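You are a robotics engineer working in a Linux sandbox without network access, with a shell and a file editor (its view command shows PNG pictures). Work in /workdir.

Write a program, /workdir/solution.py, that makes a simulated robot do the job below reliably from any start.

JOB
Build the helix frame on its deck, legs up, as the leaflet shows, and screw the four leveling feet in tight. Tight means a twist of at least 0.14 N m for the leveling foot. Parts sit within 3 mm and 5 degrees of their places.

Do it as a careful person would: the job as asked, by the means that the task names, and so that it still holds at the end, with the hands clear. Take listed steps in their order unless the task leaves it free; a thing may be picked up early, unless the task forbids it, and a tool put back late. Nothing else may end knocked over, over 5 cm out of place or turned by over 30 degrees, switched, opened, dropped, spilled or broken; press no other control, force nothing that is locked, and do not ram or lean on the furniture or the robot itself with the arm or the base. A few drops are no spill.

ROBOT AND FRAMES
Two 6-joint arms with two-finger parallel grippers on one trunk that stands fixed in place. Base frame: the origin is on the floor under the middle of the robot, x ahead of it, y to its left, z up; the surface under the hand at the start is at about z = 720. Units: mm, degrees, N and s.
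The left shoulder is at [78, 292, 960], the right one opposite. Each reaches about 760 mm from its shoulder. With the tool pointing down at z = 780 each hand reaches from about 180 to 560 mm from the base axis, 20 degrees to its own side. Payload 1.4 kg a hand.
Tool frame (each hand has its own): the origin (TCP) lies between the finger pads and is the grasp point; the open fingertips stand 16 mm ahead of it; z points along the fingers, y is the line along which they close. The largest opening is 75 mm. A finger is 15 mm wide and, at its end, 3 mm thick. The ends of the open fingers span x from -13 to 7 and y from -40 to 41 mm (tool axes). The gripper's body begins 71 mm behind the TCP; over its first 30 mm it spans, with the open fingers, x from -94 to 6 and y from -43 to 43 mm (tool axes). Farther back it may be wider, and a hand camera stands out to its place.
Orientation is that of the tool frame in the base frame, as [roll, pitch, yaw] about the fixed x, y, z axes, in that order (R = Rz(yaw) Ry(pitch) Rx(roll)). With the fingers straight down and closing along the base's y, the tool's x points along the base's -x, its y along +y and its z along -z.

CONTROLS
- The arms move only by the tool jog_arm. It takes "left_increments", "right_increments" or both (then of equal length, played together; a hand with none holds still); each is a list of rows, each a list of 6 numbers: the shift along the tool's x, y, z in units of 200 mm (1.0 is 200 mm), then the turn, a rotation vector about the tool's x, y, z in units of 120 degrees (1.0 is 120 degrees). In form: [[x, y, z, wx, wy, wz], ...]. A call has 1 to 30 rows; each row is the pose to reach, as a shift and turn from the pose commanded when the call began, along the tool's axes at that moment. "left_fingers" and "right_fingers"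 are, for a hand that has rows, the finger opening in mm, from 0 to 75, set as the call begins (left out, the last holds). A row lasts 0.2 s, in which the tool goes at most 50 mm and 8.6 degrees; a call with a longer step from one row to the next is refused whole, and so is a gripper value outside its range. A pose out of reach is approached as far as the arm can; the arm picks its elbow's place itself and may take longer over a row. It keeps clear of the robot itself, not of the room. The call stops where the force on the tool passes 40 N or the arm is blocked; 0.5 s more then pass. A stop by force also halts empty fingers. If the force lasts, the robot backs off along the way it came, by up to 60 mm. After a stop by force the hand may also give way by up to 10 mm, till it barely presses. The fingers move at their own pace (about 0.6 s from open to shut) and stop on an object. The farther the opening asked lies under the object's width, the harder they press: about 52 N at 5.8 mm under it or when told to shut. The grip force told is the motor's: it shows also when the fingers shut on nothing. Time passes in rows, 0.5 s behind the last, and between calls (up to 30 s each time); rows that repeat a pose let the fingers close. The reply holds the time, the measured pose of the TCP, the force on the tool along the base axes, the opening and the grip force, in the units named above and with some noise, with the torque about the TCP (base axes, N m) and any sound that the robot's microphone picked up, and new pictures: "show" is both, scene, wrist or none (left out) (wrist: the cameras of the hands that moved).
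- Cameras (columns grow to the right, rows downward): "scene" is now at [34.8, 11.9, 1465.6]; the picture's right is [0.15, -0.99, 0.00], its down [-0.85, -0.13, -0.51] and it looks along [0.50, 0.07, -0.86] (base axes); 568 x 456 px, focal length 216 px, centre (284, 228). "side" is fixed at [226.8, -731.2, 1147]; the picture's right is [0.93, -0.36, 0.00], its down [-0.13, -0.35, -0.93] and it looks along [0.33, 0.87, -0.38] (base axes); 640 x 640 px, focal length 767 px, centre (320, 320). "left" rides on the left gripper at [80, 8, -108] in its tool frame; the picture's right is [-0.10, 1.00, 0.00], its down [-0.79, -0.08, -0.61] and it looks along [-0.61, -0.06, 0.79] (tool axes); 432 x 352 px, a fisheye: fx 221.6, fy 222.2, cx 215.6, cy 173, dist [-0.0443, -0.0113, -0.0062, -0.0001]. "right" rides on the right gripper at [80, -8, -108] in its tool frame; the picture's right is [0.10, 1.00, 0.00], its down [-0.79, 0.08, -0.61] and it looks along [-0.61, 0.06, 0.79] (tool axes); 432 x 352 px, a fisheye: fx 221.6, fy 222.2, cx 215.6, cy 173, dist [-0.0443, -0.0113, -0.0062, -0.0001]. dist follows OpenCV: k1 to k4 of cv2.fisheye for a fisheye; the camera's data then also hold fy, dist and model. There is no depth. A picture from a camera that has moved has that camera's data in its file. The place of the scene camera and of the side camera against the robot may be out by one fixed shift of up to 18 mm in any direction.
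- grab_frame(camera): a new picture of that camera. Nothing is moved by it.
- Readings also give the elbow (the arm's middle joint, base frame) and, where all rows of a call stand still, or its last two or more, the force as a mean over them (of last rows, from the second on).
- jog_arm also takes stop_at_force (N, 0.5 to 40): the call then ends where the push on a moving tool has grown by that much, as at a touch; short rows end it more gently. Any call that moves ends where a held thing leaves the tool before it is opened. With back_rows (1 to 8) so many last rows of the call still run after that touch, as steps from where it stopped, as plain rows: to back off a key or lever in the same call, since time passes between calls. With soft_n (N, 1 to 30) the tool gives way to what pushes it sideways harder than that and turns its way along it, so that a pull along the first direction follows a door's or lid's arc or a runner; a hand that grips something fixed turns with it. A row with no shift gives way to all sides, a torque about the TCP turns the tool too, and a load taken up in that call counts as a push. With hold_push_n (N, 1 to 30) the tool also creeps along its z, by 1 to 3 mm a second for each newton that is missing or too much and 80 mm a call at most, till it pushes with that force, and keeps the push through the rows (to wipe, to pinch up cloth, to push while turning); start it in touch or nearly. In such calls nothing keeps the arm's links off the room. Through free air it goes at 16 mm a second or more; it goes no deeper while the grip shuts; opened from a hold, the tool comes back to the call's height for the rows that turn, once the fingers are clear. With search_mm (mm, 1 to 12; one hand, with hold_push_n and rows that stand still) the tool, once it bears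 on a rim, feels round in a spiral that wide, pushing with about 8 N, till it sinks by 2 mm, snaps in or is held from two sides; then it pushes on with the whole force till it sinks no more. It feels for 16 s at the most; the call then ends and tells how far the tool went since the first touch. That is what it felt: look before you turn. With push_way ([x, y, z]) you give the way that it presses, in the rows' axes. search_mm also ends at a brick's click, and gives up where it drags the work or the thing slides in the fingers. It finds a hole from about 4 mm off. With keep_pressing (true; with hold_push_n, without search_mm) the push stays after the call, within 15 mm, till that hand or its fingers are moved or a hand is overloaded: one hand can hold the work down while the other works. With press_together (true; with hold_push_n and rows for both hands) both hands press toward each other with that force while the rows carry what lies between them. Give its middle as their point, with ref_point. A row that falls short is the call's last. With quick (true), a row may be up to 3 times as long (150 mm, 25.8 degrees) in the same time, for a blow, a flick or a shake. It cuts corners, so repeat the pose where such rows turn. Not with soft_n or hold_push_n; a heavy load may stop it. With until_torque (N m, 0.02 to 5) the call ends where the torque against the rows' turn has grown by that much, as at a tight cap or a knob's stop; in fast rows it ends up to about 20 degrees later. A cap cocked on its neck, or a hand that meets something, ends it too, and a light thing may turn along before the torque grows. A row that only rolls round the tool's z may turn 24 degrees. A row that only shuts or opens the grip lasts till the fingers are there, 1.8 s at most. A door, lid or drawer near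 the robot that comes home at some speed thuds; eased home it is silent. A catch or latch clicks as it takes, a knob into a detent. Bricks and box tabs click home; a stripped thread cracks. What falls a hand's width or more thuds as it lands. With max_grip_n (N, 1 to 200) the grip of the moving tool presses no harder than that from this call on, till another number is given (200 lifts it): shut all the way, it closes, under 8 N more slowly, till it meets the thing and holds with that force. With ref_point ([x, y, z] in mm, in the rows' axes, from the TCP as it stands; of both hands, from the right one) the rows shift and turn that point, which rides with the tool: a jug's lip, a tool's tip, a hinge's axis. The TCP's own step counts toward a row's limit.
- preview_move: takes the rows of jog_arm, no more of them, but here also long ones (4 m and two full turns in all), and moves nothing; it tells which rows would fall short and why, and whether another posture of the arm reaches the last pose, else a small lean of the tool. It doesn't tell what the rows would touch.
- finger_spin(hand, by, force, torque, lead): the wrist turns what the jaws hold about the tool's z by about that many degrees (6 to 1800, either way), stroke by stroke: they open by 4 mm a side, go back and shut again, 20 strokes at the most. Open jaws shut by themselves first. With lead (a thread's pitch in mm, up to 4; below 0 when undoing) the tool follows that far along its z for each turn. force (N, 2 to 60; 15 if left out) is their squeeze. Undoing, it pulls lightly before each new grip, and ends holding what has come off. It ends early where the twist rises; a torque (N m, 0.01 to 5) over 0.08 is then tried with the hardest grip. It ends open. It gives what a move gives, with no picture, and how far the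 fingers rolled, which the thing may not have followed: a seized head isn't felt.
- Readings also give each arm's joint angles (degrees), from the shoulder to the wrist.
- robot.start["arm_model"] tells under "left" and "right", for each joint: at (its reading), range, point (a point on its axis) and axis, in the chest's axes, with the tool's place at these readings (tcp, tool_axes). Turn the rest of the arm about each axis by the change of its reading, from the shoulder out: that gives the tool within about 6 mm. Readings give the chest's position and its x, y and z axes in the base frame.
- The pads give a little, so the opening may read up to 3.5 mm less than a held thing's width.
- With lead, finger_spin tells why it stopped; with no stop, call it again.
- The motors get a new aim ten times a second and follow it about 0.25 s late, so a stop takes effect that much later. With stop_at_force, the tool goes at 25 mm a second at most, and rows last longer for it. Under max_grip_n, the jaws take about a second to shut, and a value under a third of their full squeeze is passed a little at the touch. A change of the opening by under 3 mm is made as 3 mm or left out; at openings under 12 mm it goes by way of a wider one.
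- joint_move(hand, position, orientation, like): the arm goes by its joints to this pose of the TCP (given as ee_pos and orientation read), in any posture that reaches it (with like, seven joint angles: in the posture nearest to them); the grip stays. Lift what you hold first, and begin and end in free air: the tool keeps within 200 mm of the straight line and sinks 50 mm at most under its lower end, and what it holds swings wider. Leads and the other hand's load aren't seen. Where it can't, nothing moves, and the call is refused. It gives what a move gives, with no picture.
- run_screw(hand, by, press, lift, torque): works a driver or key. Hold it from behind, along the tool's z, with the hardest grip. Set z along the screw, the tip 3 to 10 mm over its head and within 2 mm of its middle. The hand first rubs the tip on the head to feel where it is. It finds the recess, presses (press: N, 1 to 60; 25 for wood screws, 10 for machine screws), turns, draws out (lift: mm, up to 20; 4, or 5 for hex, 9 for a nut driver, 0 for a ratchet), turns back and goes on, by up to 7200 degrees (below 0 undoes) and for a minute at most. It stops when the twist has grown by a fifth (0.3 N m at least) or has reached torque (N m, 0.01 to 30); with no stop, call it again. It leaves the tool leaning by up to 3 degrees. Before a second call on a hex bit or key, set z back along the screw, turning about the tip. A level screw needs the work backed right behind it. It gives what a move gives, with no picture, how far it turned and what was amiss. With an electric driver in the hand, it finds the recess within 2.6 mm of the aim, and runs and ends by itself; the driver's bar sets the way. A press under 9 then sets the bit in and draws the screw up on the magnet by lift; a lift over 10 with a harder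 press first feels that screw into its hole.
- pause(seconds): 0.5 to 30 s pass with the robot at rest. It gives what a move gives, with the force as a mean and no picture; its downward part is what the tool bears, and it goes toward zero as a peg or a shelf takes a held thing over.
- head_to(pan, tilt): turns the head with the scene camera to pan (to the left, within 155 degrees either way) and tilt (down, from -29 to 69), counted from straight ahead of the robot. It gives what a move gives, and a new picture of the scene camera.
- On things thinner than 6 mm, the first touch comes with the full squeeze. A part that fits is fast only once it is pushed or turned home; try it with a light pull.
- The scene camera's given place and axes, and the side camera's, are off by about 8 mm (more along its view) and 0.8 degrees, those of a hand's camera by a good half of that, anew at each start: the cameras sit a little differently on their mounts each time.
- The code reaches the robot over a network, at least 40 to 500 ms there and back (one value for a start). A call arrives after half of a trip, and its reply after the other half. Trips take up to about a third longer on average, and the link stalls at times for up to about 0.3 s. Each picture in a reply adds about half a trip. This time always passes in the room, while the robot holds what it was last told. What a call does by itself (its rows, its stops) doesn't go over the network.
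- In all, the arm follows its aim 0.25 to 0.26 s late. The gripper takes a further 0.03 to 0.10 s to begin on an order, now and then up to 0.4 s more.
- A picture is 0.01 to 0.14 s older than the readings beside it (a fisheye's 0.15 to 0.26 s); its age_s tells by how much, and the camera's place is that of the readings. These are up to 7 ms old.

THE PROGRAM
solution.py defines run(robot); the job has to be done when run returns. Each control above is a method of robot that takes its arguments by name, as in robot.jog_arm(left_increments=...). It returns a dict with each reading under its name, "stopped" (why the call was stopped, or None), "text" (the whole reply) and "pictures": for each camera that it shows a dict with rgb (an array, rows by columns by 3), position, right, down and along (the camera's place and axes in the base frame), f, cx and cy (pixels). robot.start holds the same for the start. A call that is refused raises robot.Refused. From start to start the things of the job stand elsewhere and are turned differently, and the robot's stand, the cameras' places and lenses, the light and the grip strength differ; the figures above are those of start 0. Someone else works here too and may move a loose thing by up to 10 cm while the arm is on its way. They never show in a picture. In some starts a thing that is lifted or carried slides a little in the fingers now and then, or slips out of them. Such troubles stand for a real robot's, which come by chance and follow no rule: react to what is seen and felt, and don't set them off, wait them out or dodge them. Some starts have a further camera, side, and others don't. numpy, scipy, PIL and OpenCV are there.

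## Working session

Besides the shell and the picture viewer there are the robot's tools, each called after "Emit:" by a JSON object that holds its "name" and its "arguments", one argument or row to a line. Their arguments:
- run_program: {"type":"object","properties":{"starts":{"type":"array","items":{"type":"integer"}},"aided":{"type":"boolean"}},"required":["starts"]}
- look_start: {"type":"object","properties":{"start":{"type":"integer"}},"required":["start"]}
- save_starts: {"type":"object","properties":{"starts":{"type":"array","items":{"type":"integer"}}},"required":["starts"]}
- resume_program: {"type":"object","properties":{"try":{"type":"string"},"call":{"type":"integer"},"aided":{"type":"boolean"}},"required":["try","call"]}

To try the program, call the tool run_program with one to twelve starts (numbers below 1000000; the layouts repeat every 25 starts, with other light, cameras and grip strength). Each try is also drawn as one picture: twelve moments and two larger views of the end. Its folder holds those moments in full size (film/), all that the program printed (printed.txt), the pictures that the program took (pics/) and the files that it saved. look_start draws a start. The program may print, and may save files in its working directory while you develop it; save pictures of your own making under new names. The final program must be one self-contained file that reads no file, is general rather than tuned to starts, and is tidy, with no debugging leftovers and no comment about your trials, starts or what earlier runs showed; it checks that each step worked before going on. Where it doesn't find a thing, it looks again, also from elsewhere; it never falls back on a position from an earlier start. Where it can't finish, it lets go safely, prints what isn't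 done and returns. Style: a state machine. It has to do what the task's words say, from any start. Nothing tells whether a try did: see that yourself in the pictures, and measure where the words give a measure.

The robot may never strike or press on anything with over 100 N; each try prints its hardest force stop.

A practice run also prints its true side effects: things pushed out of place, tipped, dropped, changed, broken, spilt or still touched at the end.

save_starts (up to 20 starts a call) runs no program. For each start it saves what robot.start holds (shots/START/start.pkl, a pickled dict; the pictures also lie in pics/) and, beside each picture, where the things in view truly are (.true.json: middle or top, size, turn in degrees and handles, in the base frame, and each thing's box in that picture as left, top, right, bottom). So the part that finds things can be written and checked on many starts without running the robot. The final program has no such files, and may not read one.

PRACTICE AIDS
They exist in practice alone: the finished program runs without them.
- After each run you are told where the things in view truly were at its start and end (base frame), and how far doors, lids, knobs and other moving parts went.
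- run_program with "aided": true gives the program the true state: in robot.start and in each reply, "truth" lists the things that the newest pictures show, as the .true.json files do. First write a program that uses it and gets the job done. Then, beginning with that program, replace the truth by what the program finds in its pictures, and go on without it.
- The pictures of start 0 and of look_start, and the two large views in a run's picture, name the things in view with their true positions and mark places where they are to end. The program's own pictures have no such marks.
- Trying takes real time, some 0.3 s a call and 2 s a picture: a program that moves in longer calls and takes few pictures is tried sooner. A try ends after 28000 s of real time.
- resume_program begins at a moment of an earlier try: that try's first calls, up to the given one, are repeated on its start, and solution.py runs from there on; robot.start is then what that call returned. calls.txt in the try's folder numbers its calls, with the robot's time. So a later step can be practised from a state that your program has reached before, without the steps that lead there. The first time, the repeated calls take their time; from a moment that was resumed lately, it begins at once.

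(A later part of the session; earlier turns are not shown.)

```bash
cd /workdir/dev; cat src/50_world.py src/63_feet.py
```

```text
# ---------------------------------------------------------------- what is known about the scene

HANDS = ("left", "right")
BASES = ("deck", "joist rack", "leg rack")
SAG = np.array([0, 0.08, 0.05, 0.7, 0.3, 0.3])  # degrees that each joint yields per N m, unseen by its motor
TRUNK = (130, 840)  # front and top of the robot's own plate, from which the arms keep their distance
PLAY = np.array([0.9, 0.9, 0.9, 0.25, 0.25, 0.25])  # error of the tool's pose that is new at each place
DOUBTS = {
    **{(hand, key): sigma for hand in HANDS for key, sigma in (
        ("zero", [1.0, 1.2, 1.2, 2.4, 1.8, 1.8]), ("sag", [0, 0.08, 0.15, 0.3, 0.3, 0.3]), ("base", [10, 6, 4]),
        ("mount", [4, 4, 4.5, 0.3, 0.3, 0.3]), ("play", PLAY))},
    "scene": [8, 8, 8, 0.6, 0.6, 0.6],
    **{base: [0, 0, 0] for base in BASES},
}


def other(hand):
    return HANDS[hand == "left"]


class Item:
    """A shape with its pose in a parent frame: the deck, a rack or a hand."""

    def __init__(self, kind, shape, parent, pose, lost=False):
        self.kind, self.shape, self.parent, self.pose = kind, shape, parent, pose
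        self.seat = self.target = None  # the seat on the deck that it stands in, and the one that it is meant for
        self.like = np.eye(4)  # which of its like turns it has in the seat
        self.width = 0.0  # the opening at which the fingers took it
        self.turned = 0.0  # how far it has been screwed in
        self.shunned = 0.0  # for each grasp, how much speaks against trying it again
        self.failures = collections.Counter()  # how often, in this grasp, it failed to be seated or handed over
        self.searches = 0  # how often it has been searched for since it got lost
        self.sure, self.done, self.lost, self.astray = True, False, lost, lost


class World:
    """A Kalman filter over the arms' errors, the cameras' mounts and the places of deck and racks."""

    def __init__(self, start):
        ends = np.cumsum([len(sigma) for sigma in DOUBTS.values()])
        self.slots = {key: slice(end - len(sigma), end) for (key, sigma), end in zip(DOUBTS.items(), ends)}
        self.mean = np.zeros(ends[-1])
        self.cov = np.diag(np.concatenate(list(DOUBTS.values())) ** 2)
        self.chains = {hand: Chain(start["arm_model"][hand], np.array(start["chest position"])) for hand in HANDS}
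        self.angles, self.openings, self.items, self.stops = {}, {}, [], 0
        self.read(start)
        self.mounts = {hand: inv(self.chains[hand].pose(self.angles[hand])) @ View(start["pictures"][hand]).given
                       for hand in HANDS}
        self.scene_camera = View(start["pictures"]["scene"]).given

    def read(self, reply):
        self.stops += bool(reply.get("stopped"))
        for hand in HANDS:
            angles = self.chains[hand].sharpen(np.array(reply[hand + "_joint angles"])[JOINTS],
                                               rigid(from_euler(reply[hand + "_orientation"]), reply[hand + "_ee_pos"]))
            kept = math.exp(-norm(angles - self.angles.get(hand, angles)) / 15)
            at = self.slots[hand, "play"]
            self.mean[at] *= kept
            self.cov[at] *= kept
            self.cov[:, at] *= kept
            self.cov[at, at] += np.diag(PLAY ** 2 * (1.03 - kept ** 2))
            self.angles[hand], self.openings[hand] = angles, reply[hand + "_opening"]

    def place(self, base, pose, sigma=(10, 10, 2)):
        at = self.slots[base]
        self.mean[at] = pose[0, 3], pose[1, 3], yaw_of(pose)
        self.cov[at] = self.cov[:, at] = 0
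        self.loosen(base, sigma)

    def loosen(self, base, sigma):
        self.cov[self.slots[base], self.slots[base]] += np.diag(np.square(sigma, dtype=float))

    def _bent(self, hand, angles, state):
        sag = (SAG + state[self.slots[hand, "sag"]]) * self.chains[hand].weight(angles)
        return state[self.slots[hand, "zero"]] + sag

    def _offset(self, hand, state):
        return state[self.slots[hand, "play"]] + np.r_[state[self.slots[hand, "base"]], 0, 0, 0]

    def tool(self, hand, angles=None, state=None):
        """The true pose of the tool at these readings."""
        angles = self.angles[hand] if angles is None else angles
        state = self.mean if state is None else state
        return nudge(self.chains[hand].pose(angles + self._bent(hand, angles, state)), self._offset(hand, state))

    def tools(self, hand, path):
        """Nearly the true poses of the tool along a path of readings."""
        bent = np.linspace(*(self._bent(hand, angles, self.mean) for angles in path[[0, -1]]), len(path))
        return shift(*self._offset(hand, self.mean)[:3]) @ self.chains[hand].poses(path + bent)

    def joints(self, hand):
        return self.chains[hand].links(self.angles[hand])[1] + self.mean[self.slots[hand, "base"]]

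    def held(self, hand):
        return next((item for item in self.items if item.parent == hand), None)

    def parts(self, name):
        return [item for item in self.items if item.kind == name]

    def free_seats(self, name):
        parts = self.parts(name)
        return [seat for seat in range(len(parts)) if not any(part.done and part.seat == seat for part in parts)]

    def _solved(self, hand, poses):
        offset, poses = self._offset(hand, self.mean), np.array(poses)
        poses[..., :3, :3] = rot(-offset[3:]) @ poses[..., :3, :3]
        poses[..., :3, 3] -= offset[:3]
        return self.chains[hand].solve(poses)

    def readings(self, hand, pose):
        """The joint readings at which the tool truly has this pose."""
        angles = self._solved(hand, pose)[0]
        return angles - self._bent(hand, angles, self.mean)

    def room(self, hand, poses):
        """How easily the arm reaches each of these poses (below 0: not at all)."""
        angles, spare = self._solved(hand, poses)
        angles = angles - self.mean[self.slots[hand, "zero"]]
        hull = carry_all(np.asarray(poses), HAND_CORNERS)[..., ::2] - self.mean[self.slots[hand, "base"]][::2]
        off_trunk = np.linalg.norm(np.maximum(hull - TRUNK, 0), axis=-1).min(-1)
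        chain = self.chains[hand]
        return np.min([chain.room(angles, spare), angles[..., 2] - chain.crook - 12, off_trunk - 44], 0)

    def spare(self, hand, poses):
        """The length of arm that is left to stretch at each of these poses."""
        return self._solved(hand, poses)[1]

    def balls(self, hand, poses):
        """Middles and radii of balls that cover the arm, the hand and what it holds, at each of these tool poses."""
        held = self.held(hand)
        finger = FINGER_BALLS + (0, (held.width if held else 75) / 2, 0, 0)
        load = [(*point, 10) for point in carry(held.pose, held.shape.skin[::4])] if held else []
        balls = np.vstack([HAND_BALLS, finger, finger * (1, -1, 1, 1), *load])
        bones = self.chains[hand].bones(self._solved(hand, poses)[0]) + self.mean[self.slots[hand, "base"]]
        middles = np.concatenate([LIMB_BALLS @ bones, carry_all(poses, balls[:, :3])], -2)
        return middles, np.r_[[LIMB_RADIUS] * len(LIMB_BALLS), balls[:, 3]]

    def gaps(self, hand, poses, rivals):
        """The gap between each ball of this arm and each of the other, whose tool is at rivals."""
        (own, radii), (others, other_radii) = self.balls(hand, poses), self.balls(other(hand), rivals)
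        return np.linalg.norm(own[..., None, :] - others[..., None, :, :], axis=-1) - radii[:, None] - other_radii

    def frame(self, name, state=None):
        state = self.mean if state is None else state
        if name in HANDS:
            return self.tool(name, state=state)
        if name in BASES:
            x, y, yaw = state[self.slots[name]]
            return planar(x, y, TABLE, yaw)
        if name == "scene camera":
            return nudge(self.scene_camera, state[self.slots["scene"]])
        if name == "table":
            return shift(z=TABLE)
        hand = name.split()[0]
        return self.tool(hand, state=state) @ nudge(self.mounts[hand], state[self.slots[hand, "mount"]])

    def pose(self, item):
        return self.frame(item.parent) @ item.pose

    def attach(self, item, parent):
        item.pose, item.parent = inv(self.frame(parent)) @ self.pose(item), parent

    def view(self, reply, camera):
        view = View(reply["pictures"][camera])
        view.camera = camera
        if camera == "scene":
            self.scene_camera = view.given
        view.pose = self.frame(camera + " camera")
        for hand in HANDS:
            if hand == camera:
                mask_hand(view, self.tool(hand), self.openings[hand])
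            else:
                mask_arm(view, self.joints(hand), self.tool(hand), self.openings[hand])
        return view

    def _sensitivity(self, names):
        """How the named frames shift and turn with the state."""
        blocks = []
        for name in names:
            block, pose, owner = np.zeros((6, len(self.mean))), self.frame(name), name.replace(" camera", "")
            for key, at in self.slots.items():
                if owner in (key, key[0]):
                    for i in range(at.start, at.stop):
                        state = self.mean.copy()
                        state[i] += 0.01
                        block[:, i] = gap(pose, self.frame(name, state)) / 0.01
            blocks.append(block)
        return np.vstack(blocks)

    def _cast(self, view, free):
        """The items that matter in a view, each with the shape to trace and the weight of its edges."""
        cast = []
        for item in self.items:
            points = carry(self.pose(item), item.shape.skin)
            if item in free or item.kind == "deck" or not item.lost and view.clear(view.pixels(points), view.inside).any():
                near = view.camera == "scene" or np.linalg.norm(points - view.pose[:3, 3], axis=1).min() < 330
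                weight = 1.0 if item in free or item.parent == "deck" else 0.5 * near * (item.parent in BASES)
                shape = item.shape if item.parent in BASES else item.shape.whole
                cast.append((item, shape, weight * (len(shape.points) > 0)))
        if view.camera in HANDS and not self.held(view.camera) and self.openings[view.camera] > 15:
            cast += [(Item("finger", finger, view.camera, shift(y=side * self.openings[view.camera] / 2)), finger, 0.3)
                     for side, finger in FINGERS.items()]
        return cast

    def measure(self, views, free=None, wide=False):
        """Fits all that the views show. free maps items to how far their own poses may be off.

        Returns the fit, with the share and the amount of each item's edges that were found.
        """
        free = free or {}
        casts = [self._cast(view, free) for view in views]
        names = sorted({view.camera + " camera" for view in views} | {role[0].parent for cast in casts for role in cast})
        poses = [self.frame(name) for name in names]
        link = self._sensitivity(names)
        variance, modes = np.linalg.eigh(link @ self.cov @ link.T)
        modes, variance = modes[:, variance > 1e-5], variance[variance > 1e-5]
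        count, root = len(variance), modes * np.sqrt(variance)

        def own_pose(item, x):
            if item not in free:
                return item.pose
            at = count + 6 * list(free).index(item)
            return item.pose @ twist(x[at:at + 6] * np.asarray(free[item]))

        def layout(x):
            frames = dict(zip(names, map(nudge, poses, (root @ x[:count]).reshape(-1, 6))))
            eyes = [inv(frames[view.camera + " camera"]) for view in views]
            return [[(shape, eye @ frames[item.parent] @ own_pose(item, x), weight) for item, shape, weight in cast]
                    for eye, cast in zip(eyes, casts)]

        fit = Fit(views, layout, np.ones(count + 6 * len(free)))
        if wide or fit.refine().support(view=0)[0] < 0.72:
            fit.x[:] = 0
            fit.search(1.3, 30 if wide else 16)
        share, amount = fit.support(view=0)
        fit.sound = share > 0.55 and amount > 60
        fit.share, fit.amount = {}, {}
        for item in self.items:
            traces = [t for v, t in fit.traces if casts[v][t.index][0] is item]
            fit.amount[item] = sum((t.trust * t.good).sum() for t in traces)
            fit.share[item] = fit.amount[item] / (sum(t.trust.sum() for t in traces) + 1e-6)
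        fit.gain = self.cov @ link.T @ modes / np.sqrt(variance)
        fit.poses = {item: own_pose(item, fit.x) for item in free if fit.share[item] > 0.4}
        return fit

    def accept(self, fit):
        """Takes a fit into the estimate if it is sound."""
        if fit.sound:
            count = fit.gain.shape[1]
            self.mean += fit.gain @ fit.x[:count]
            self.cov += fit.gain @ (np.linalg.inv(fit.normal)[:count, :count] - np.eye(count)) @ fit.gain.T
            for item, pose in fit.poses.items():
                item.pose = pose
            for view in fit.views:
                view.pose = self.frame(view.camera + " camera")
            for base in BASES:
                self.loosen(base, (0.3, 0.3, 0.06))
        return fit
# ---------------------------------------------------------------- finding the feet

PAD_RADIUS = 11.2  # the raised disc on a foot's head
RIM_RADIUS, RIM_HIGH, RIM_LOW = 14.5, 5.0, -5.3  # the head's knurled wall
STABLE_TILTS = np.array([0, 48, 94, 180])  # on its stud, on stud and rim, on its rim, on its head
POSSIBLE, LIKELY, SURE = 0.55, 0.75, 0.9  # scores of a part that is sought
RIM = np.arange(28) * 2 * math.pi / 28


def lengthen(vectors):
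    return vectors / (np.linalg.norm(vectors, axis=-1, keepdims=True) + 1e-9)


def spokes(axes, sight):
    """Unit vectors all round each axis, the first one square to the line of sight."""
    side = lengthen(np.cross(axes, sight + 1e-3))
    return np.cos(RIM)[:, None] * side[:, None] + np.sin(RIM)[:, None] * np.cross(axes, side)[:, None]


def darkness(rgb):
    """High on dark grey, low on wood even in shadow; shadows add a constant."""
    red, blue = np.log(rgb[..., 0] + 6), np.log(rgb[..., 2] + 6)
    return -(red + 0.7 * (red - blue))


class Patch:
    """What a view shows round one point, as by a plain camera that looks straight at it."""

    CELL, HALF = 0.7, 70

    def __init__(self, view, point):
        self.point, self.range = point, norm(point - view.pose[:3, 3])
        self.axes = aligned(view.pose, unit(point - view.pose[:3, 3]))[:3, :3]
        steps = np.arange(-self.HALF, self.HALF + 1) * self.CELL
        pixels = view.pixels(point + steps[None, :, None] * self.axes[:, 0] + steps[:, None, None] * self.axes[:, 1])
        rgb, clear = view.sample(pixels), view.clear(pixels, view.depth > self.range)
        self.dark = np.where(clear, darkness(rgb), np.nan)
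        self.shine = np.where(clear, np.log(rgb[..., 2] + 6), np.nan)
        self.seen = clear[self.HALF - 22:self.HALF + 23, self.HALF - 22:self.HALF + 23].mean()
        self.step = max(1.0, 1.1 * self.range / view.focal[0])

    def at(self, image, points):
        xy = points[..., :2] * (self.range / self.CELL / (self.range + points[..., 2:])) + self.HALF + 0.5
        cell = np.clip(xy, 0, 2 * self.HALF).astype(np.int32)
        return image[cell[..., 1], cell[..., 0]]

    def contrast(self, image, points, outward, most):
        outward = lengthen(outward * (1, 1, 0)) * self.step
        return np.nan_to_num(np.clip((self.at(image, points - outward) - self.at(image, points + outward)) / most, -0.4, 1))

    def score(self, centres, axes):
        """How well feet with these middles of the head and axes (stud to pad) match the picture."""
        centres, axes = (centres - self.point) @ self.axes, axes @ self.axes
        sight = lengthen(centres + (0, 0, self.range))
        facing = -(axes * sight).sum(1)
        round_ = spokes(axes, sight)
        toward = -(round_ * sight[:, None]).sum(2)
        end = np.where(toward * facing[:, None] > 0, -1, 1)
        rim = centres[:, None] + RIM_RADIUS * round_ + np.where(end > 0, RIM_HIGH, RIM_LOW)[..., None] * axes[:, None]
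        out = round_ * abs(facing)[:, None, None] + (end * abs(toward))[..., None] * axes[:, None] / (abs(facing) + 1e-3).clip(0.8)[:, None, None]
        flanks = round_[:, [0, 0, 14, 14]]
        sides = centres[:, None] + RIM_RADIUS * flanks + np.array([2, -4, 2, -4])[:, None] * axes[:, None]
        total = self.contrast(self.dark, rim, out, 0.4).mean(1)
        total += 0.2 * (1 - facing ** 2) * (self.contrast(self.dark, sides, flanks, 0.4).mean(1) - total)
        pad = centres[:, None] + PAD_RADIUS * round_ + HEAD / 2 * axes[:, None]
        total += 0.4 * self.contrast(self.shine, pad, round_, 0.35).mean(1) * np.clip(facing * 3, 0, 1)
        depths = np.array([3.0, 6.5, 10.0])
        stud = centres[:, None] - (HEAD / 2 + depths)[:, None] * axes[:, None]
        shown = (facing[:, None] < 0) | (depths * np.sqrt(1 - facing[:, None] ** 2) > 14 * facing[:, None])
        over = [self.at(self.shine, stud) - self.at(self.shine, stud + sign * 7 * round_[:, :1]) for sign in (1, -1)]
        gleam = np.nan_to_num(np.clip((np.maximum(np.minimum(*over), -0.6 * np.maximum(*over)) - 0.1) / 0.5, -0.3, 1))
        return total + 0.45 * (gleam * shown).mean(1)


def resting(relief):
    """Sets feet of given places and axes down on what lies under them, and favours stable tilts."""
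    rings = [(HEAD / 2, PAD_RADIUS), (RIM_HIGH, HEAD_RADIUS), (RIM_LOW - 1, HEAD_RADIUS), (-HEAD / 2 - STUD, STUD_RADIUS)]

    def rest(centres, axes):
        round_ = spokes(axes, EX)[:, ::2]
        gaps = np.array([relief.above(centres[:, None] + z * axes[:, None] + r * round_, -2).min(1) for z, r in rings])
        in_hole = (axes[:, 2] > 0.98) & (relief.above(centres * (1, 1, 0)) < -TABLE - 20)
        tilts = np.degrees(np.arccos(axes[:, 2].clip(-1, 1)))
        stable = np.exp(-((tilts[:, None] - STABLE_TILTS) / 6) ** 2).max(1)
        return centres - np.where(in_hole, gaps[2], gaps.min(0))[:, None] * EZ, 0.1 * stable
    return rest


def patches_of(views, centre):
    return [patch for patch in (Patch(view, centre) for view in views) if patch.seen > 0.3]


def fit_foot(patches, centre, axes, spread, swing, adjust):
    """The likeliest pose of a foot near centre with an axis near one of axes, and its score.

    spread is a matrix that turns unit noise into errors of place, swing the error of the axis.
    """
    if not patches:
        return None, 0.0
    rng = np.random.default_rng(0)
    centres, axes = np.tile(centre, (2400, 1)), np.resize(axes, (2400, 3))
    for scale, kept in ((1.0, 100), (0.4, 60), (0.25, 30), (0.15, 15), (0.08, 1)):
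        noise = rng.normal(size=(2, len(axes), 3)) * scale * (np.arange(len(axes)) % 12 > 0)[:, None]
        centres, axes = centres + noise[0] @ spread.T, lengthen(axes + noise[1] @ swing.T)
        centres, favour = adjust(centres, axes)
        scores = sum(patch.score(centres, axes) for patch in patches) / sum(patch.seen for patch in patches)
        best = np.argsort(-scores - favour)[:kept]
        centres, axes = np.repeat(centres[best], 12, 0), np.repeat(axes[best], 12, 0)
    return aligned(shift(*centres[0]), axes[0]), scores[best[0]]


def any_axes():
    """Axes that a foot at rest may have."""
    tilts = np.radians([*np.repeat(STABLE_TILTS, (2, 3, 3, 2)), 20, 70, 125, 155])
    return np.array([(math.sin(t) * math.cos(y), math.sin(t) * math.sin(y), math.cos(t)) for y in RIM for t in tilts])


def fit_lying_foot(views, relief, centre, spreads):
    """Fits a foot at rest, anew from the best place so far for each spread. Few views count for less than many."""
    views = [view for view in views if view.clear(view.pixels(centre), view.open) and relief.shows(view.pose[:3, 3], centre)]
    views = sorted(views, key=lambda view: norm(view.pose[:3, 3] - centre))[:4]
    best = shift(*centre), 0.0
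    for spread in spreads:
        middle = best[0][:3, 3]
        found = fit_foot(patches_of(views, middle), middle, any_axes(), np.diag([spread, spread, 0]), 0.13 * np.eye(3), resting(relief))
        best = max(best, found, key=lambda entry: entry[1])
    return best[0], best[1] * len(views) / (len(views) + 0.4)


def fit_known_foot(views, pose, spread, swing, pinched=np.zeros(3)):
    """Fits a foot close to a pose. It hardly shifts or leans along pinched, and its distance from a camera is hardly seen."""
    patches = patches_of(views, pose[:3, 3])
    free = np.eye(3) - 0.85 * np.outer(pinched, pinched)
    shown = sum((np.eye(3) - np.outer(patch.axes[:, 2], patch.axes[:, 2]) for patch in patches), 0.07 * np.eye(3))
    spread, swing = spread * free @ shown @ np.linalg.inv(shown + 0.25 * np.eye(3)) * 1.2, math.radians(swing) * free

    def near(centres, axes):
        offs = np.hstack([(centres - pose[:3, 3]) @ np.linalg.inv(spread).T, (axes - pose[:3, 2]) @ np.linalg.inv(swing)])
        return centres, -0.012 * (offs ** 2).sum(1)

    return fit_foot(patches, pose[:3, 3], pose[:3, 2], spread, swing, near)


def find_feet(views, relief, centre, radius):
    """Poses and scores, best first, of what may be feet at the dark spots of about their size round a point."""
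    total, weight = np.zeros(GRID.shape[:2]), np.zeros(GRID.shape[:2])
    for view in views:
        pixels = view.pixels(np.dstack([GRID, np.full(GRID.shape[:2], TABLE + 16)]))
        dark, clear = darkness(view.sample(pixels)), view.clear(pixels, view.open)
        clear &= np.linalg.norm(GRID - view.pose[:2, 3], axis=-1) < 1.5 * (view.pose[2, 3] - TABLE)
        blob = cv2.morphologyEx(dark, cv2.MORPH_TOPHAT, cv2.getStructuringElement(cv2.MORPH_ELLIPSE, (13, 13)))
        total += cv2.GaussianBlur(np.minimum(blob, 0.8), (0, 0), 2.2) * clear
        weight += clear
    score = total / (weight + 0.5) * (np.linalg.norm(GRID - centre[:2], axis=-1) < radius)
    peaks = sorted(np.argwhere((score == ndimage.maximum_filter(score, 5)) & (score > 0.1)), key=lambda at: -score[tuple(at)])
    found = [fit_lying_foot(views, relief, np.r_[GRID[i, j], TABLE + 16], [5]) for i, j in peaks[:int(radius / 8)]]
    return sorted(found, key=lambda entry: -entry[1])
```

```bash
cd /workdir/dev; cat src/65_plan.py
```

```text
# ---------------------------------------------------------------- how each kind of part is held and where it goes

class Kind:
    """Grasps are tool poses in the part's frame. Its places, seats and then stands for a while, are poses in the deck's."""

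    def __init__(self, shape, grasps, seats, turns, lift, stands=()):
        grasps = [g for g in grasps if not within(carry(g[0], BODY_POINTS), shape.boxes, 10).any()]
        self.shape, self.seats, self.places, self.lift = shape, seats, [*seats, *stands], lift
        self.grasps, self.costs, self.widths, self.openings = (np.array(column) for column in zip(*grasps))
        self.turns = np.array([turn(z=angle) for angle in np.arange(turns) * 360 / turns])


def joist_grasps(length):
    """Grasps from the top, and for a fallen joist from the bottom and across its height."""
    spots = np.arange(20 - length / 2, length / 2 - 10, 10)
    cuts = [*CROSS_ROWS] if length > 300 else []
    tops = [(down((x, 0, -10), yaw, tilt), 0.05 * max(abs(x) - 25, 0) + 0.08 * abs(tilt), JOIST_WIDTH, 28)
            for x in spots for yaw in (0, 180) for tilt in range(-30, 41, 10) if all(abs(x - cut) > 14 for cut in cuts)]
    fallen = [(shift(z=-20) @ turn(x=roll) @ down((x, 0, height), yaw, tilt), 3 + 0.04 * abs(x) + 0.1 * abs(tilt), width, width + 18)
              for roll, height, width in ((180, 10, JOIST_WIDTH), (90, 14.5, 40), (-90, 14.5, 40))
              for x in (-118, -90, -25, 25, 90, 118) for yaw in (0, 180) for tilt in range(-30, 31, 15)]
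    return tops + fallen


def leg_grasps():
    """Grasps from the top, and for a fallen leg from the side."""
    tops = [(down((0, 0, -22), yaw, tilt) @ shift(2, 0, -5), 0.04 * abs(tilt) + 0.002 * tilt ** 2, LEG_WIDTH, 46)
            for yaw in range(0, 360, 90) for tilt in range(-45, 61, 15)]
    fallen = [(turn(z=yaw) @ shift(z=z) @ turn(y=90) @ down((0, 0, height), flip, tilt), cost + 0.08 * abs(tilt), LEG_WIDTH, opening)
              for yaw in range(0, 360, 90) for z in (-15, -38, -62, -85) for flip in (0, 180) for tilt in range(-45, 46, 15)
              for height, opening, cost in ((10, 46, 3), (16, 36, 7))]
    return tops + fallen


def head_grasp(yaw, tilt, depth=5.0):
    """A grasp of a foot's head, with the fingertips this far beyond its middle."""
    return down((0, 0, 0), yaw, tilt) @ shift(1.5, 0, depth - 16)


def stud_grasp(tilt):
    """A grasp of a foot's stud, with the fingertips just short of the head."""
    pose = down((0, 0, 0), 0, 180 + tilt) @ shift(1, 0, -11)
    return shift(z=-HEAD / 2 - 3.5 - carry(pose, [(7, 0, 16), (-8, 0, 16)])[:, 2].max()) @ pose


def foot_grasps():
    """The same grasps of head and stud from each like turn. Those of no set width are rough: they serve only to move it."""
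    heads = [(head_grasp(0, tilt), 0.07 * abs(tilt) + cramped, 2 * HEAD_RADIUS, opening)
             for tilt in range(-90, 91, 15) for opening, cramped in ((46, 0), (39, 4))]
    studs = [(stud_grasp(tilt), 0.02 * abs(tilt), 2 * STUD_RADIUS, 24) for tilt in range(-20, 101, 10)]
    rough = [(shift(z=-STUD / 2) @ turn(x=side) @ head_grasp(0, 0), 4, 0, 42) for side in (90, -90)]
    rough += [(head_grasp(0, tilt, depth), 5 - depth, 0, 42) for tilt in range(-180, 180, 30) for depth in (0, -4)]
    return [(turn(z=yaw) @ pose, *rest) for yaw in range(0, 360, 15) for pose, *rest in heads + studs + rough]


KINDS = {
    "long joist": Kind(LONG_JOIST, joist_grasps(320), [shift(0, y, FRAME_TOP) for y in LONG_ROWS], 2, 68,
                       [shift(0, y, FRAME_TOP + 7) for y in (-45, 45)]),
    "cross joist": Kind(CROSS_JOIST, joist_grasps(260), [planar(x, 0, FRAME_TOP, 90) for x in CROSS_ROWS], 2, 68,
                        [planar(x, y, FRAME_TOP + 40, 90) for x in (-67, 67) for y in (-16, 16)]),
    "leg": Kind(LEG, leg_grasps(), [shift(x, y, DECK_TOP + LEG_HEIGHT) for x, y in POCKETS], 4, 60,
                [shift(x, y, DECK_TOP + LEG_HEIGHT) for x in (-50, 50) for y in (-45, 45)]),
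    "foot": Kind(FOOT, foot_grasps(), [shift(x, y, DECK_TOP + LEG_HEIGHT + THREAD + HEAD / 2) for x, y in POCKETS], 24, 42),
}

# ---------------------------------------------------------------- planning

NEEDED, PLENTY = 6.0, 16.0  # room of a posture that will just do, and that leaves nothing to wish for
NEVER = -1000.0
STAND_OFF = 55.0  # how far a hand keeps back before it takes a part from the other
PARTING = 11.0  # how far the giving hand then opens
APART = 40.0  # the gap that the arms keep between them
PARKS = {"left": down((270, 310, 980)), "right": down((270, -390, 980))}
SPOTS = np.dstack([GRID, np.full(GRID.shape[:2], TABLE)])[::5, ::5].reshape(-1, 3)


def hand_blocks(opening):
    """Boxes, in the tool's frame, that hold the gripper with its camera while it lets go of something this wide."""
    blocks = [box((-94, 6), span(0, 96), (-105, -68)), box((-80, -8), span(0, 72), (-260, -105)),
              box((66, 110), span(0, 52), (-135, -95)), box((0, 70), span(0, 20), (-126, -106))]
    return np.array(blocks + [box(x, span(0, opening + PARTING + 2 * y.max()), z) for x, y, z in map(np.transpose, FINGER_LAYERS)])


def spread_out(spots, ranks, apart, count):
    """The best of these spots that keep apart from each other."""
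    chosen = []
    for spot in spots[np.argsort(-ranks)]:
        if len(chosen) < count and all(norm(spot - rival) > apart for rival in chosen):
            chosen.append(spot)
    return chosen


def weaker(first, second):
    """The score of two steps, one after the other."""
    return np.minimum(first, second) + 0.01 * (first + second)


class Route:
    """One way to bring a part nearer to its seat: who takes it and how, whether it is passed on, and where it stops.

    It may stop in another seat or on a stand; with no stop it is laid down in an open spot, to be taken anew.
    """

    def __init__(self, score, part, seat, hand=None, grasp=None, stop=None, passed=False):
        self.score, self.part, self.seat, self.hand, self.grasp = score, part, seat, hand, grasp
        self.stop, self.passed = stop, passed


class Planner:
    """Chooses hands, grasps and ways from what the world model holds."""

    def __init__(self, world):
        self.world, self.fences, self.edge = world, [], None
        self.whim = np.zeros(3)  # a liking for lines of sight, which changes with each setback

    def relief(self, without=()):
        world = self.world
        return Relief([block for item in world.items if item not in without and item.parent not in HANDS and not item.lost
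                       for block in carry(world.pose(item), item.shape.blocks)] + self.fences)

    def table(self, margin):
        """The spots that are on the table, or no farther than margin off it. It goes on a little beside the racks."""
        sides = [y for item in self.world.parts("rack") for y in carry(self.world.pose(item), item.shape.skin)[:, 1]]
        return SPOTS[(SPOTS[:, 0] > self.edge - margin) & (SPOTS[:, 1] > min(sides) - margin - 70) & (SPOTS[:, 1] < max(sides) + margin + 70)]

    def ease(self, hand, tools, openings, relief, lift, needed=NEEDED):
        """A score for working at each of these tool poses, having come straight down by lift."""
        room = np.minimum(self.world.room(hand, tools), self.world.room(hand, shift(z=lift) @ tools) + 3)
        openings, scores = np.broadcast_to(openings, room.shape), np.full(room.shape, NEVER)
        tips = hand_points(0)[:, 2] > -25
        for opening in np.unique(openings):
            tried = (room > needed) & (openings == opening)
            if tried.any():
                points = carry_all(tools[tried], hand_points(opening))
                free = (relief.above(points[:, tips], 2).min(1) > 2) & (relief.above(points[:, ~tips], 6).min(1) > 7)
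                snug = sum(relief.above(points, margin).min(1) < 2 for margin in (6, 12))
                scores[tried] = np.where(free, np.minimum(room[tried], PLENTY) - 2 * snug, NEVER)
        return scores

    def takes(self, hand, kind, pose, relief):
        """For each grasp, the score of taking a part that has this pose."""
        return self.ease(hand, pose @ kind.grasps, kind.openings, relief, kind.lift) - kind.costs

    def _puts(self, hand, kind, place, relief, grasps, widths, needed):
        tools = (self.world.frame("deck") @ kind.places[place] @ kind.turns)[:, None] @ grasps
        scores = self.ease(hand, tools, widths + 16, relief, kind.lift, needed)
        return scores - 0.2 * np.clip(45 - self.world.spare(hand, tools), 0, 45)  # a stretched arm is less exact

    def puts(self, hand, kind, place, relief):
        """For each grasp, the score of putting a part in one of its places."""
        scores, exact = np.full(len(kind.grasps), NEVER), kind.widths > 0
        scores[exact] = self._puts(hand, kind, place, relief, kind.grasps[exact], kind.widths[exact], NEEDED).max(0)
        return scores - kind.costs

    def puts_held(self, part, place, relief):
        """For each like turn, the score of putting a held part in one of its places."""
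        return self._puts(part.parent, KINDS[part.kind], place, relief, inv(part.pose)[None], part.width, 2.0)[:, 0]

    def routes(self, parts, seats):
        """The best route for each of these like parts to each of these seats."""
        name, around = parts[0].kind, self.relief(parts)
        kind, world = KINDS[name], self.world
        stops = range(len(kind.seats), len(kind.places)) or world.free_seats(name)
        puts = functools.lru_cache(None)(lambda hand, place: self.puts(hand, kind, place, around))

        @functools.lru_cache(None)
        def onward(stop, seat):
            start = world.frame("deck") @ kind.places[stop]
            return max(weaker(self.takes(hand, kind, start, around), puts(hand, seat)).max() for hand in HANDS)

        @functools.lru_cache(None)
        def takes(part, hand):
            if part.parent in HANDS:
                return np.array([PLENTY if part.parent == hand else NEVER])
            return self.takes(hand, kind, world.pose(part), self.relief([part])) - part.shunned

        @functools.lru_cache(None)
        def first_step(part, hand, place, passed):
            held = part.parent == hand
            if takes(part, hand).max() < NEVER / 2:
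                return NEVER, None
            if passed:
                holds = (inv(part.pose)[None], [part.width]) if held else (kind.grasps, kind.widths)
                return next(self.pairs(kind, *holds, takes(part, hand), puts(other(hand), place)), (NEVER, None))[:2]
            if held:
                return self.puts_held(part, place, around).max() + 5, None
            scores = weaker(takes(part, hand), puts(hand, place))
            return scores.max(), scores.argmax()

        found = {}
        for part, seat in itertools.product(parts, seats):
            hand = max(HANDS, key=lambda side: takes(part, side).max())
            scores = takes(part, hand)
            best = Route(scores.max() - (30 if name == "foot" else 60), part, seat, hand, scores.argmax())
            for passed, stop, hand in itertools.product((False, True), [seat, *stops], HANDS):
                toll = 12 * passed + 10 * (stop != seat) + 12 * part.failures[passed]
                if best.score < PLENTY - toll and (stop == seat or best.score < onward(stop, seat) - toll):
                    score, grasp = first_step(part, hand, stop, passed)
                    score = (score if stop == seat else weaker(score, onward(stop, seat))) - toll
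                    if score > best.score:
                        best = Route(score, part, seat, hand, grasp, stop, passed)
            found[part, seat] = best
        return found

    def next_route(self, parts, seats):
        """Shares the seats out among the parts, and gives the hardest route; those that bode ill wait till last."""
        found = self.routes(parts, seats)
        count = min(len(parts), len(seats))
        shares = [[found[pair] for pair in zip(some, order)]
                  for some in itertools.combinations(parts, count) for order in itertools.permutations(seats, count)]
        best = max(shares, key=lambda routes: sum(max(route.score, -100) for route in routes))
        return min((route for route in best if route.score > NEVER / 2), default=None,
                   key=lambda route: (route.stop is None or np.max(route.part.shunned) > 9, route.score))

    @staticmethod
    def pairs(kind, grasps, widths, gives, gets):
        """Yields, best first, the score of giving and receiving grasps that leave each other alone, and these two."""
        givers = np.flatnonzero((gives > NEVER / 2) & (np.array(widths) > 0))
        getters, balls = np.flatnonzero(gets > NEVER / 2), HAND_BALLS[[1, 2, 4, 5, 6, 7]]
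        if not len(givers) or not len(getters):
            return
        middles = [carry_all(poses, balls[:, :3]).reshape(-1, 3) for poses in (grasps[givers], kind.grasps[getters])]
        gaps = distance.cdist(*middles).reshape(len(givers), len(balls), len(getters), -1) - balls[:, 3, None, None] - balls[:, 3]
        scores = np.where(gaps.min((1, 3)) > 15, weaker(gives[givers, None], gets[getters]), NEVER)
        sight = np.linspace(CAMERA - 30 * EZ, (0, 0, 10), 10)[:-2]
        for at in np.argsort(-scores, axis=None)[:600]:
            i, j = np.unravel_index(at, scores.shape)
            giver, getter = givers[i], getters[j]
            own = np.vstack([hand_points(kind.openings[getter]), hand_points(kind.widths[getter]), sight])
            points, blocks = carry(inv(grasps[giver]) @ kind.grasps[getter], own), hand_blocks(widths[giver])
            if scores[i, j] > NEVER / 2 and not within(points[own[:, 2] > -5], blocks, 2).any() \
                    and not within(points[own[:, 2] <= -5], blocks, 12).any():
                yield scores[i, j], giver, getter

    def meeting(self, part, stop):
        """A pose of the giving tool in the air, and a grasp by which the other hand can take the part there for its stop."""
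        world, kind, relief, giver = self.world, KINDS[part.kind], self.relief(), part.parent
        taker, rng = other(giver), np.random.default_rng(part.failures[True])
        pairs = list(self.pairs(kind, inv(part.pose)[None], [part.width], np.array([PLENTY]), self.puts(taker, kind, stop, relief)))
        if not pairs:
            return None, None
        merits, _, grasps = (np.array(column) for column in zip(*pairs))
        picks, tools = rng.integers(len(pairs), size=12000), np.tile(np.eye(4), (12000, 1, 1))
        tools[:, :3, :3] = Rotation.from_quat(rng.normal(size=(12000, 4))).as_matrix()
        tools[:, :3, 3] = rng.uniform((280, -100, 900), (480, 100, 1040), (12000, 3))
        for scale in (1.0, 0.6, 0.3, 0.0):
            takers = tools @ part.pose @ kind.grasps[grasps[picks]]
            room = np.min([world.room(hand, poses @ shift(z=-back))
                           for hand, poses in ((giver, tools), (taker, takers)) for back in (0, STAND_OFF)], 0)
            likings = 0.6 * merits[picks] - 2 * (tools + takers)[:, 2, 2] - 0.01 * tools[:, 2, 3]
            few = np.argsort(-np.minimum(room, PLENTY) - likings)[:400]
            gaps, limbs = world.gaps(giver, tools[few], takers[few]), len(LIMB_BALLS)
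            apart = np.minimum(gaps[:, :limbs].min((1, 2)), gaps[..., :limbs].min((1, 2)))
            points = [carry_all(tools[few] @ part.pose, part.shape.skin), *(carry_all(t[few], hand_points(50)) for t in (tools, takers))]
            clear = relief.above(np.hstack(points), 16).min(1)
            room = np.min([room[few], NEEDED + (apart - APART - 5) / 3, NEEDED + (clear - 30) / 2], 0)
            order = np.argsort(-np.minimum(room, PLENTY) - likings[few] - 20 * (room > NEEDED))[:60]
            picks, tools = np.repeat(picks[few[order]], 40), np.repeat(tools[few[order]], 40, axis=0)
            noise = rng.normal(size=(2, len(tools), 3)) * scale * (np.arange(len(tools)) % 40 > 0)[:, None]
            tools[:, :3, :3] = Rotation.from_rotvec(0.2 * noise[0]).as_matrix() @ tools[:, :3, :3]
            tools[:, :3, 3] += 25 * noise[1]
        return (tools[0], grasps[picks[0]]) if room[order[0]] > NEEDED else (None, None)

    def clearing(self, part):
        """A pose in an open spot at which the held part can be laid down, as low and as upright as may be."""
        hand, relief, opening = part.parent, self.relief(), part.width + 16
        spots = self.table(-70)
        rank = np.minimum(self.world.room(hand, np.array([down(spot + 30 * EZ) for spot in spots])), 20)
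        rank += 6 * sum(relief.above(spots, margin) > -height for margin, height in ((30, 10), (50, 25), (70, 25)))
        tools = np.array([down(spot + 300 * EZ, yaw, tilt) for spot in spread_out(spots, rank, 50, 8)
                          for yaw in range(0, 360, 30) for tilt in range(-30, 46, 15)])
        tools[:, 2, 3] -= np.minimum(relief.above(carry_all(tools @ part.pose, part.shape.skin)).min(1) - 1,
                                     relief.above(carry_all(tools, hand_points(opening)), 2).min(1) - 3)
        poses = tools @ part.pose
        scores = self.ease(hand, tools, opening, relief, KINDS[part.kind].lift) + 10 * poses[:, 2, 2] - 0.3 * poses[:, 2, 3]
        return poses[scores.argmax()]

    def stroke(self, foot):
        """The hand, tilt and yaws, in clockwise order, of the best stroke for turning a foot."""
        centre, relief = shift(*self.world.pose(foot)[:3, 3]), self.relief([foot])
        yaws, best = np.arange(360, -360, -5.0), (NEVER, None, 0, [])
        for hand, tilt in itertools.product(HANDS, (0, 12, 24, 36, 48)):
            tools = centre @ np.array([head_grasp(yaw, tilt, 2.0) for yaw in yaws[:72]])
            labels, count = ndimage.label(np.tile(self.ease(hand, tools, 48, relief, 30), 2) > NEEDED + 1)
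            if count:
                run = yaws[labels == np.bincount(labels)[1:].argmax() + 1]
                best = max(best, (min(len(run) * 5, 200) - 2.0 * tilt, hand, tilt, run), key=lambda entry: entry[0])
        return best[1:]

    def haven(self, hand, rivals):
        """A pose near its park at which a hand leaves room for the other one at each of the poses rivals."""
        world, side = self.world, np.sign(PARKS[hand][1, 3])
        moves = np.array(list(itertools.product((0, -60, 60), (0, 70, 140), (0, 70, 140), (0, 20, 40), (0, 40, 80))))
        tools = np.array([down(PARKS[hand][:3, 3] + (x, side * y, z), side * yaw, tilt) for x, y, z, tilt, yaw in moves])
        usable = (world.room(hand, tools) > NEEDED) & (self.relief().above(carry_all(tools, hand_points(75)), 16).min(1) > 25)
        gaps = np.min([world.gaps(hand, tools, rival).min((1, 2)) for rival in rivals], 0)
        return tools[np.where(usable, np.minimum(gaps, APART + 20) - 0.03 * abs(moves).sum(1), NEVER).argmax()]

    def vantage(self, hand, point, far, favour, rivals):
        """A tool pose from which the hand's camera sees a point past the other arm, or None. favour rates lines of sight."""
        world, relief = self.world, self.relief()
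        ahead = math.degrees(math.atan2(*(point - world.chains[hand].base)[1::-1]))
        options = np.array(list(itertools.product((0, 40, 90), range(-150, 151, 15), range(-30, 81, 10))))
        tools = np.array([down(point, ahead + yaw, tilt) @ shift(*(far + back) * np.array([0.24, 0, -0.97]) - CAMERA)
                          for back, yaw, tilt in options])
        room = world.room(hand, tools)
        usable = (room > 2) & (relief.above(carry_all(tools, hand_points(75)), 16).min(1) > 25)
        for rival in rivals:
            usable[usable] = world.gaps(hand, tools[usable], rival).min((1, 2)) > APART
        eyes, (middles, radii) = carry_all(tools, CAMERA[None])[:, 0], world.balls(other(hand), rivals[-1])
        bulky = radii > 30
        hidden = (np.linalg.norm(np.linspace(point, eyes, 12)[..., None, :] - middles[bulky], axis=-1) < radii[bulky]).any((0, 2))
        sights = lengthen(eyes - point)
        scores = np.minimum(room, 12) - abs(options) @ (0.05, 0.025, 0.05) + favour(sights) + sights @ self.whim
        scores -= 15 * (hidden | ~relief.shows(eyes, point))
        for tried in range(6):
            best = np.where(usable, scores, NEVER).argmax()
            if usable[best] and self.way(hand, tools[best], 75)[1] < 6:
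                return tools[best]
            usable &= np.linalg.norm(eyes - eyes[best], axis=1) > 50 + 20 * tried
        return None

    def way(self, hand, goal, opening):
        """Joint angles that lead to a tool pose over the things on the table and past the other arm, and the room that they lack."""
        world, relief, start, held = self.world, self.relief(), self.world.tool(hand), self.world.held(hand)
        points = np.vstack([hand_points(opening), *([carry(held.pose, held.shape.skin)] if held else [])])
        first, last, limits = world.angles[hand], world.readings(hand, goal), world.chains[hand].limits

        def raised(pose, level):
            inward = unit(np.r_[world.chains[hand].base[:2] - pose[:2, 3], 0])
            tries = np.array([shift(*(inward * step + EZ * (level - pose[2, 3]))) @ pose for step in range(0, 160, 20)])
            return tries[np.minimum(world.room(hand, tries), NEEDED).argmax()]

        def rate(vias):
            stops = [first, *np.clip(vias, limits[:, 0] + 6, limits[:, 1] - 6), last] if len(vias) else [first, last]
            path = np.vstack([np.linspace(a, b, 2 + int(abs(b - a).max() / 3.5)) for a, b in zip(stops, stops[1:])])
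            tools = world.tools(hand, path)
            clear = np.min([relief.above(carry_all(tools, points), 16).min(1), 22 + 3 * (world.room(hand, tools) - 2),
                            world.gaps(hand, tools, world.tool(other(hand))).min((1, 2)) - 8], 0)
            eased = 3.0 * np.arange(len(path))
            lack = np.maximum(np.minimum(np.minimum(clear[0] + eased, clear[-1] + eased[::-1]), 22) - clear, 0)
            return (np.minimum(lack, 60) ** 2 + 0.1 * lack).sum() + len(path), stops[1:], lack.max()

        best, top, rng = rate([]), max(start[2, 3], goal[2, 3]), np.random.default_rng(0)
        detours = [[raised(pose, top + rise) for pose in (start, goal)] for rise in (0, 35, 80, 130, 190)]
        detours += [[goal @ shift(z=-90)], [start @ shift(z=-90)], [start @ shift(z=-90), goal @ shift(z=-90)]]
        for vias in detours + [None] * 250:
            if best[2] < (2 if vias else 4):
                break
            if vias:
                vias = [world.readings(hand, pose) for pose in vias]
            else:
                vias = best[1][:-1] if len(best[1]) > 2 else np.linspace([first, *best[1]][-2], last, 3)[:2]
                vias = vias + rng.normal(size=(2, 6)) * rng.choice([3, 8, 20]) * (rng.random((2, 1)) < 0.7)
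            best = min(best, rate(vias), key=lambda entry: entry[0])
        return best[1:]

    def pull(self):
        """The shift, first aside and then back, that brings the deck nearer yet leaves it well on the table."""
        world = self.world
        deck = world.frame("deck")
        rim = carry(deck, DECK.skin[DECK.skin[:, 2] == 0])
        others = cKDTree(np.vstack([carry(world.pose(item), item.shape.skin)[:, :2] for item in world.items
                                    if item.parent != "deck" and not item.lost]))
        nearest = max(self.edge + 105, 245 + abs(deck[0, :2] * (135, 105)).max())
        best = (0.0, np.zeros(3))
        for length, side in itertools.product(np.arange(deck[0, 3] - nearest, 15, -10), range(-40, 41, 4)):
            gaps = [others.query((rim + (-back, side, 0))[:, :2])[0].min() for back in np.linspace(0, length, 12)]
            if min(gaps) > 2.5:
                best = max(best, (length + 3 * min(min(gaps), 14) - 0.6 * abs(side), np.array([-length, side, 0.0])),
                           key=lambda entry: entry[0])
        return best[1]
```

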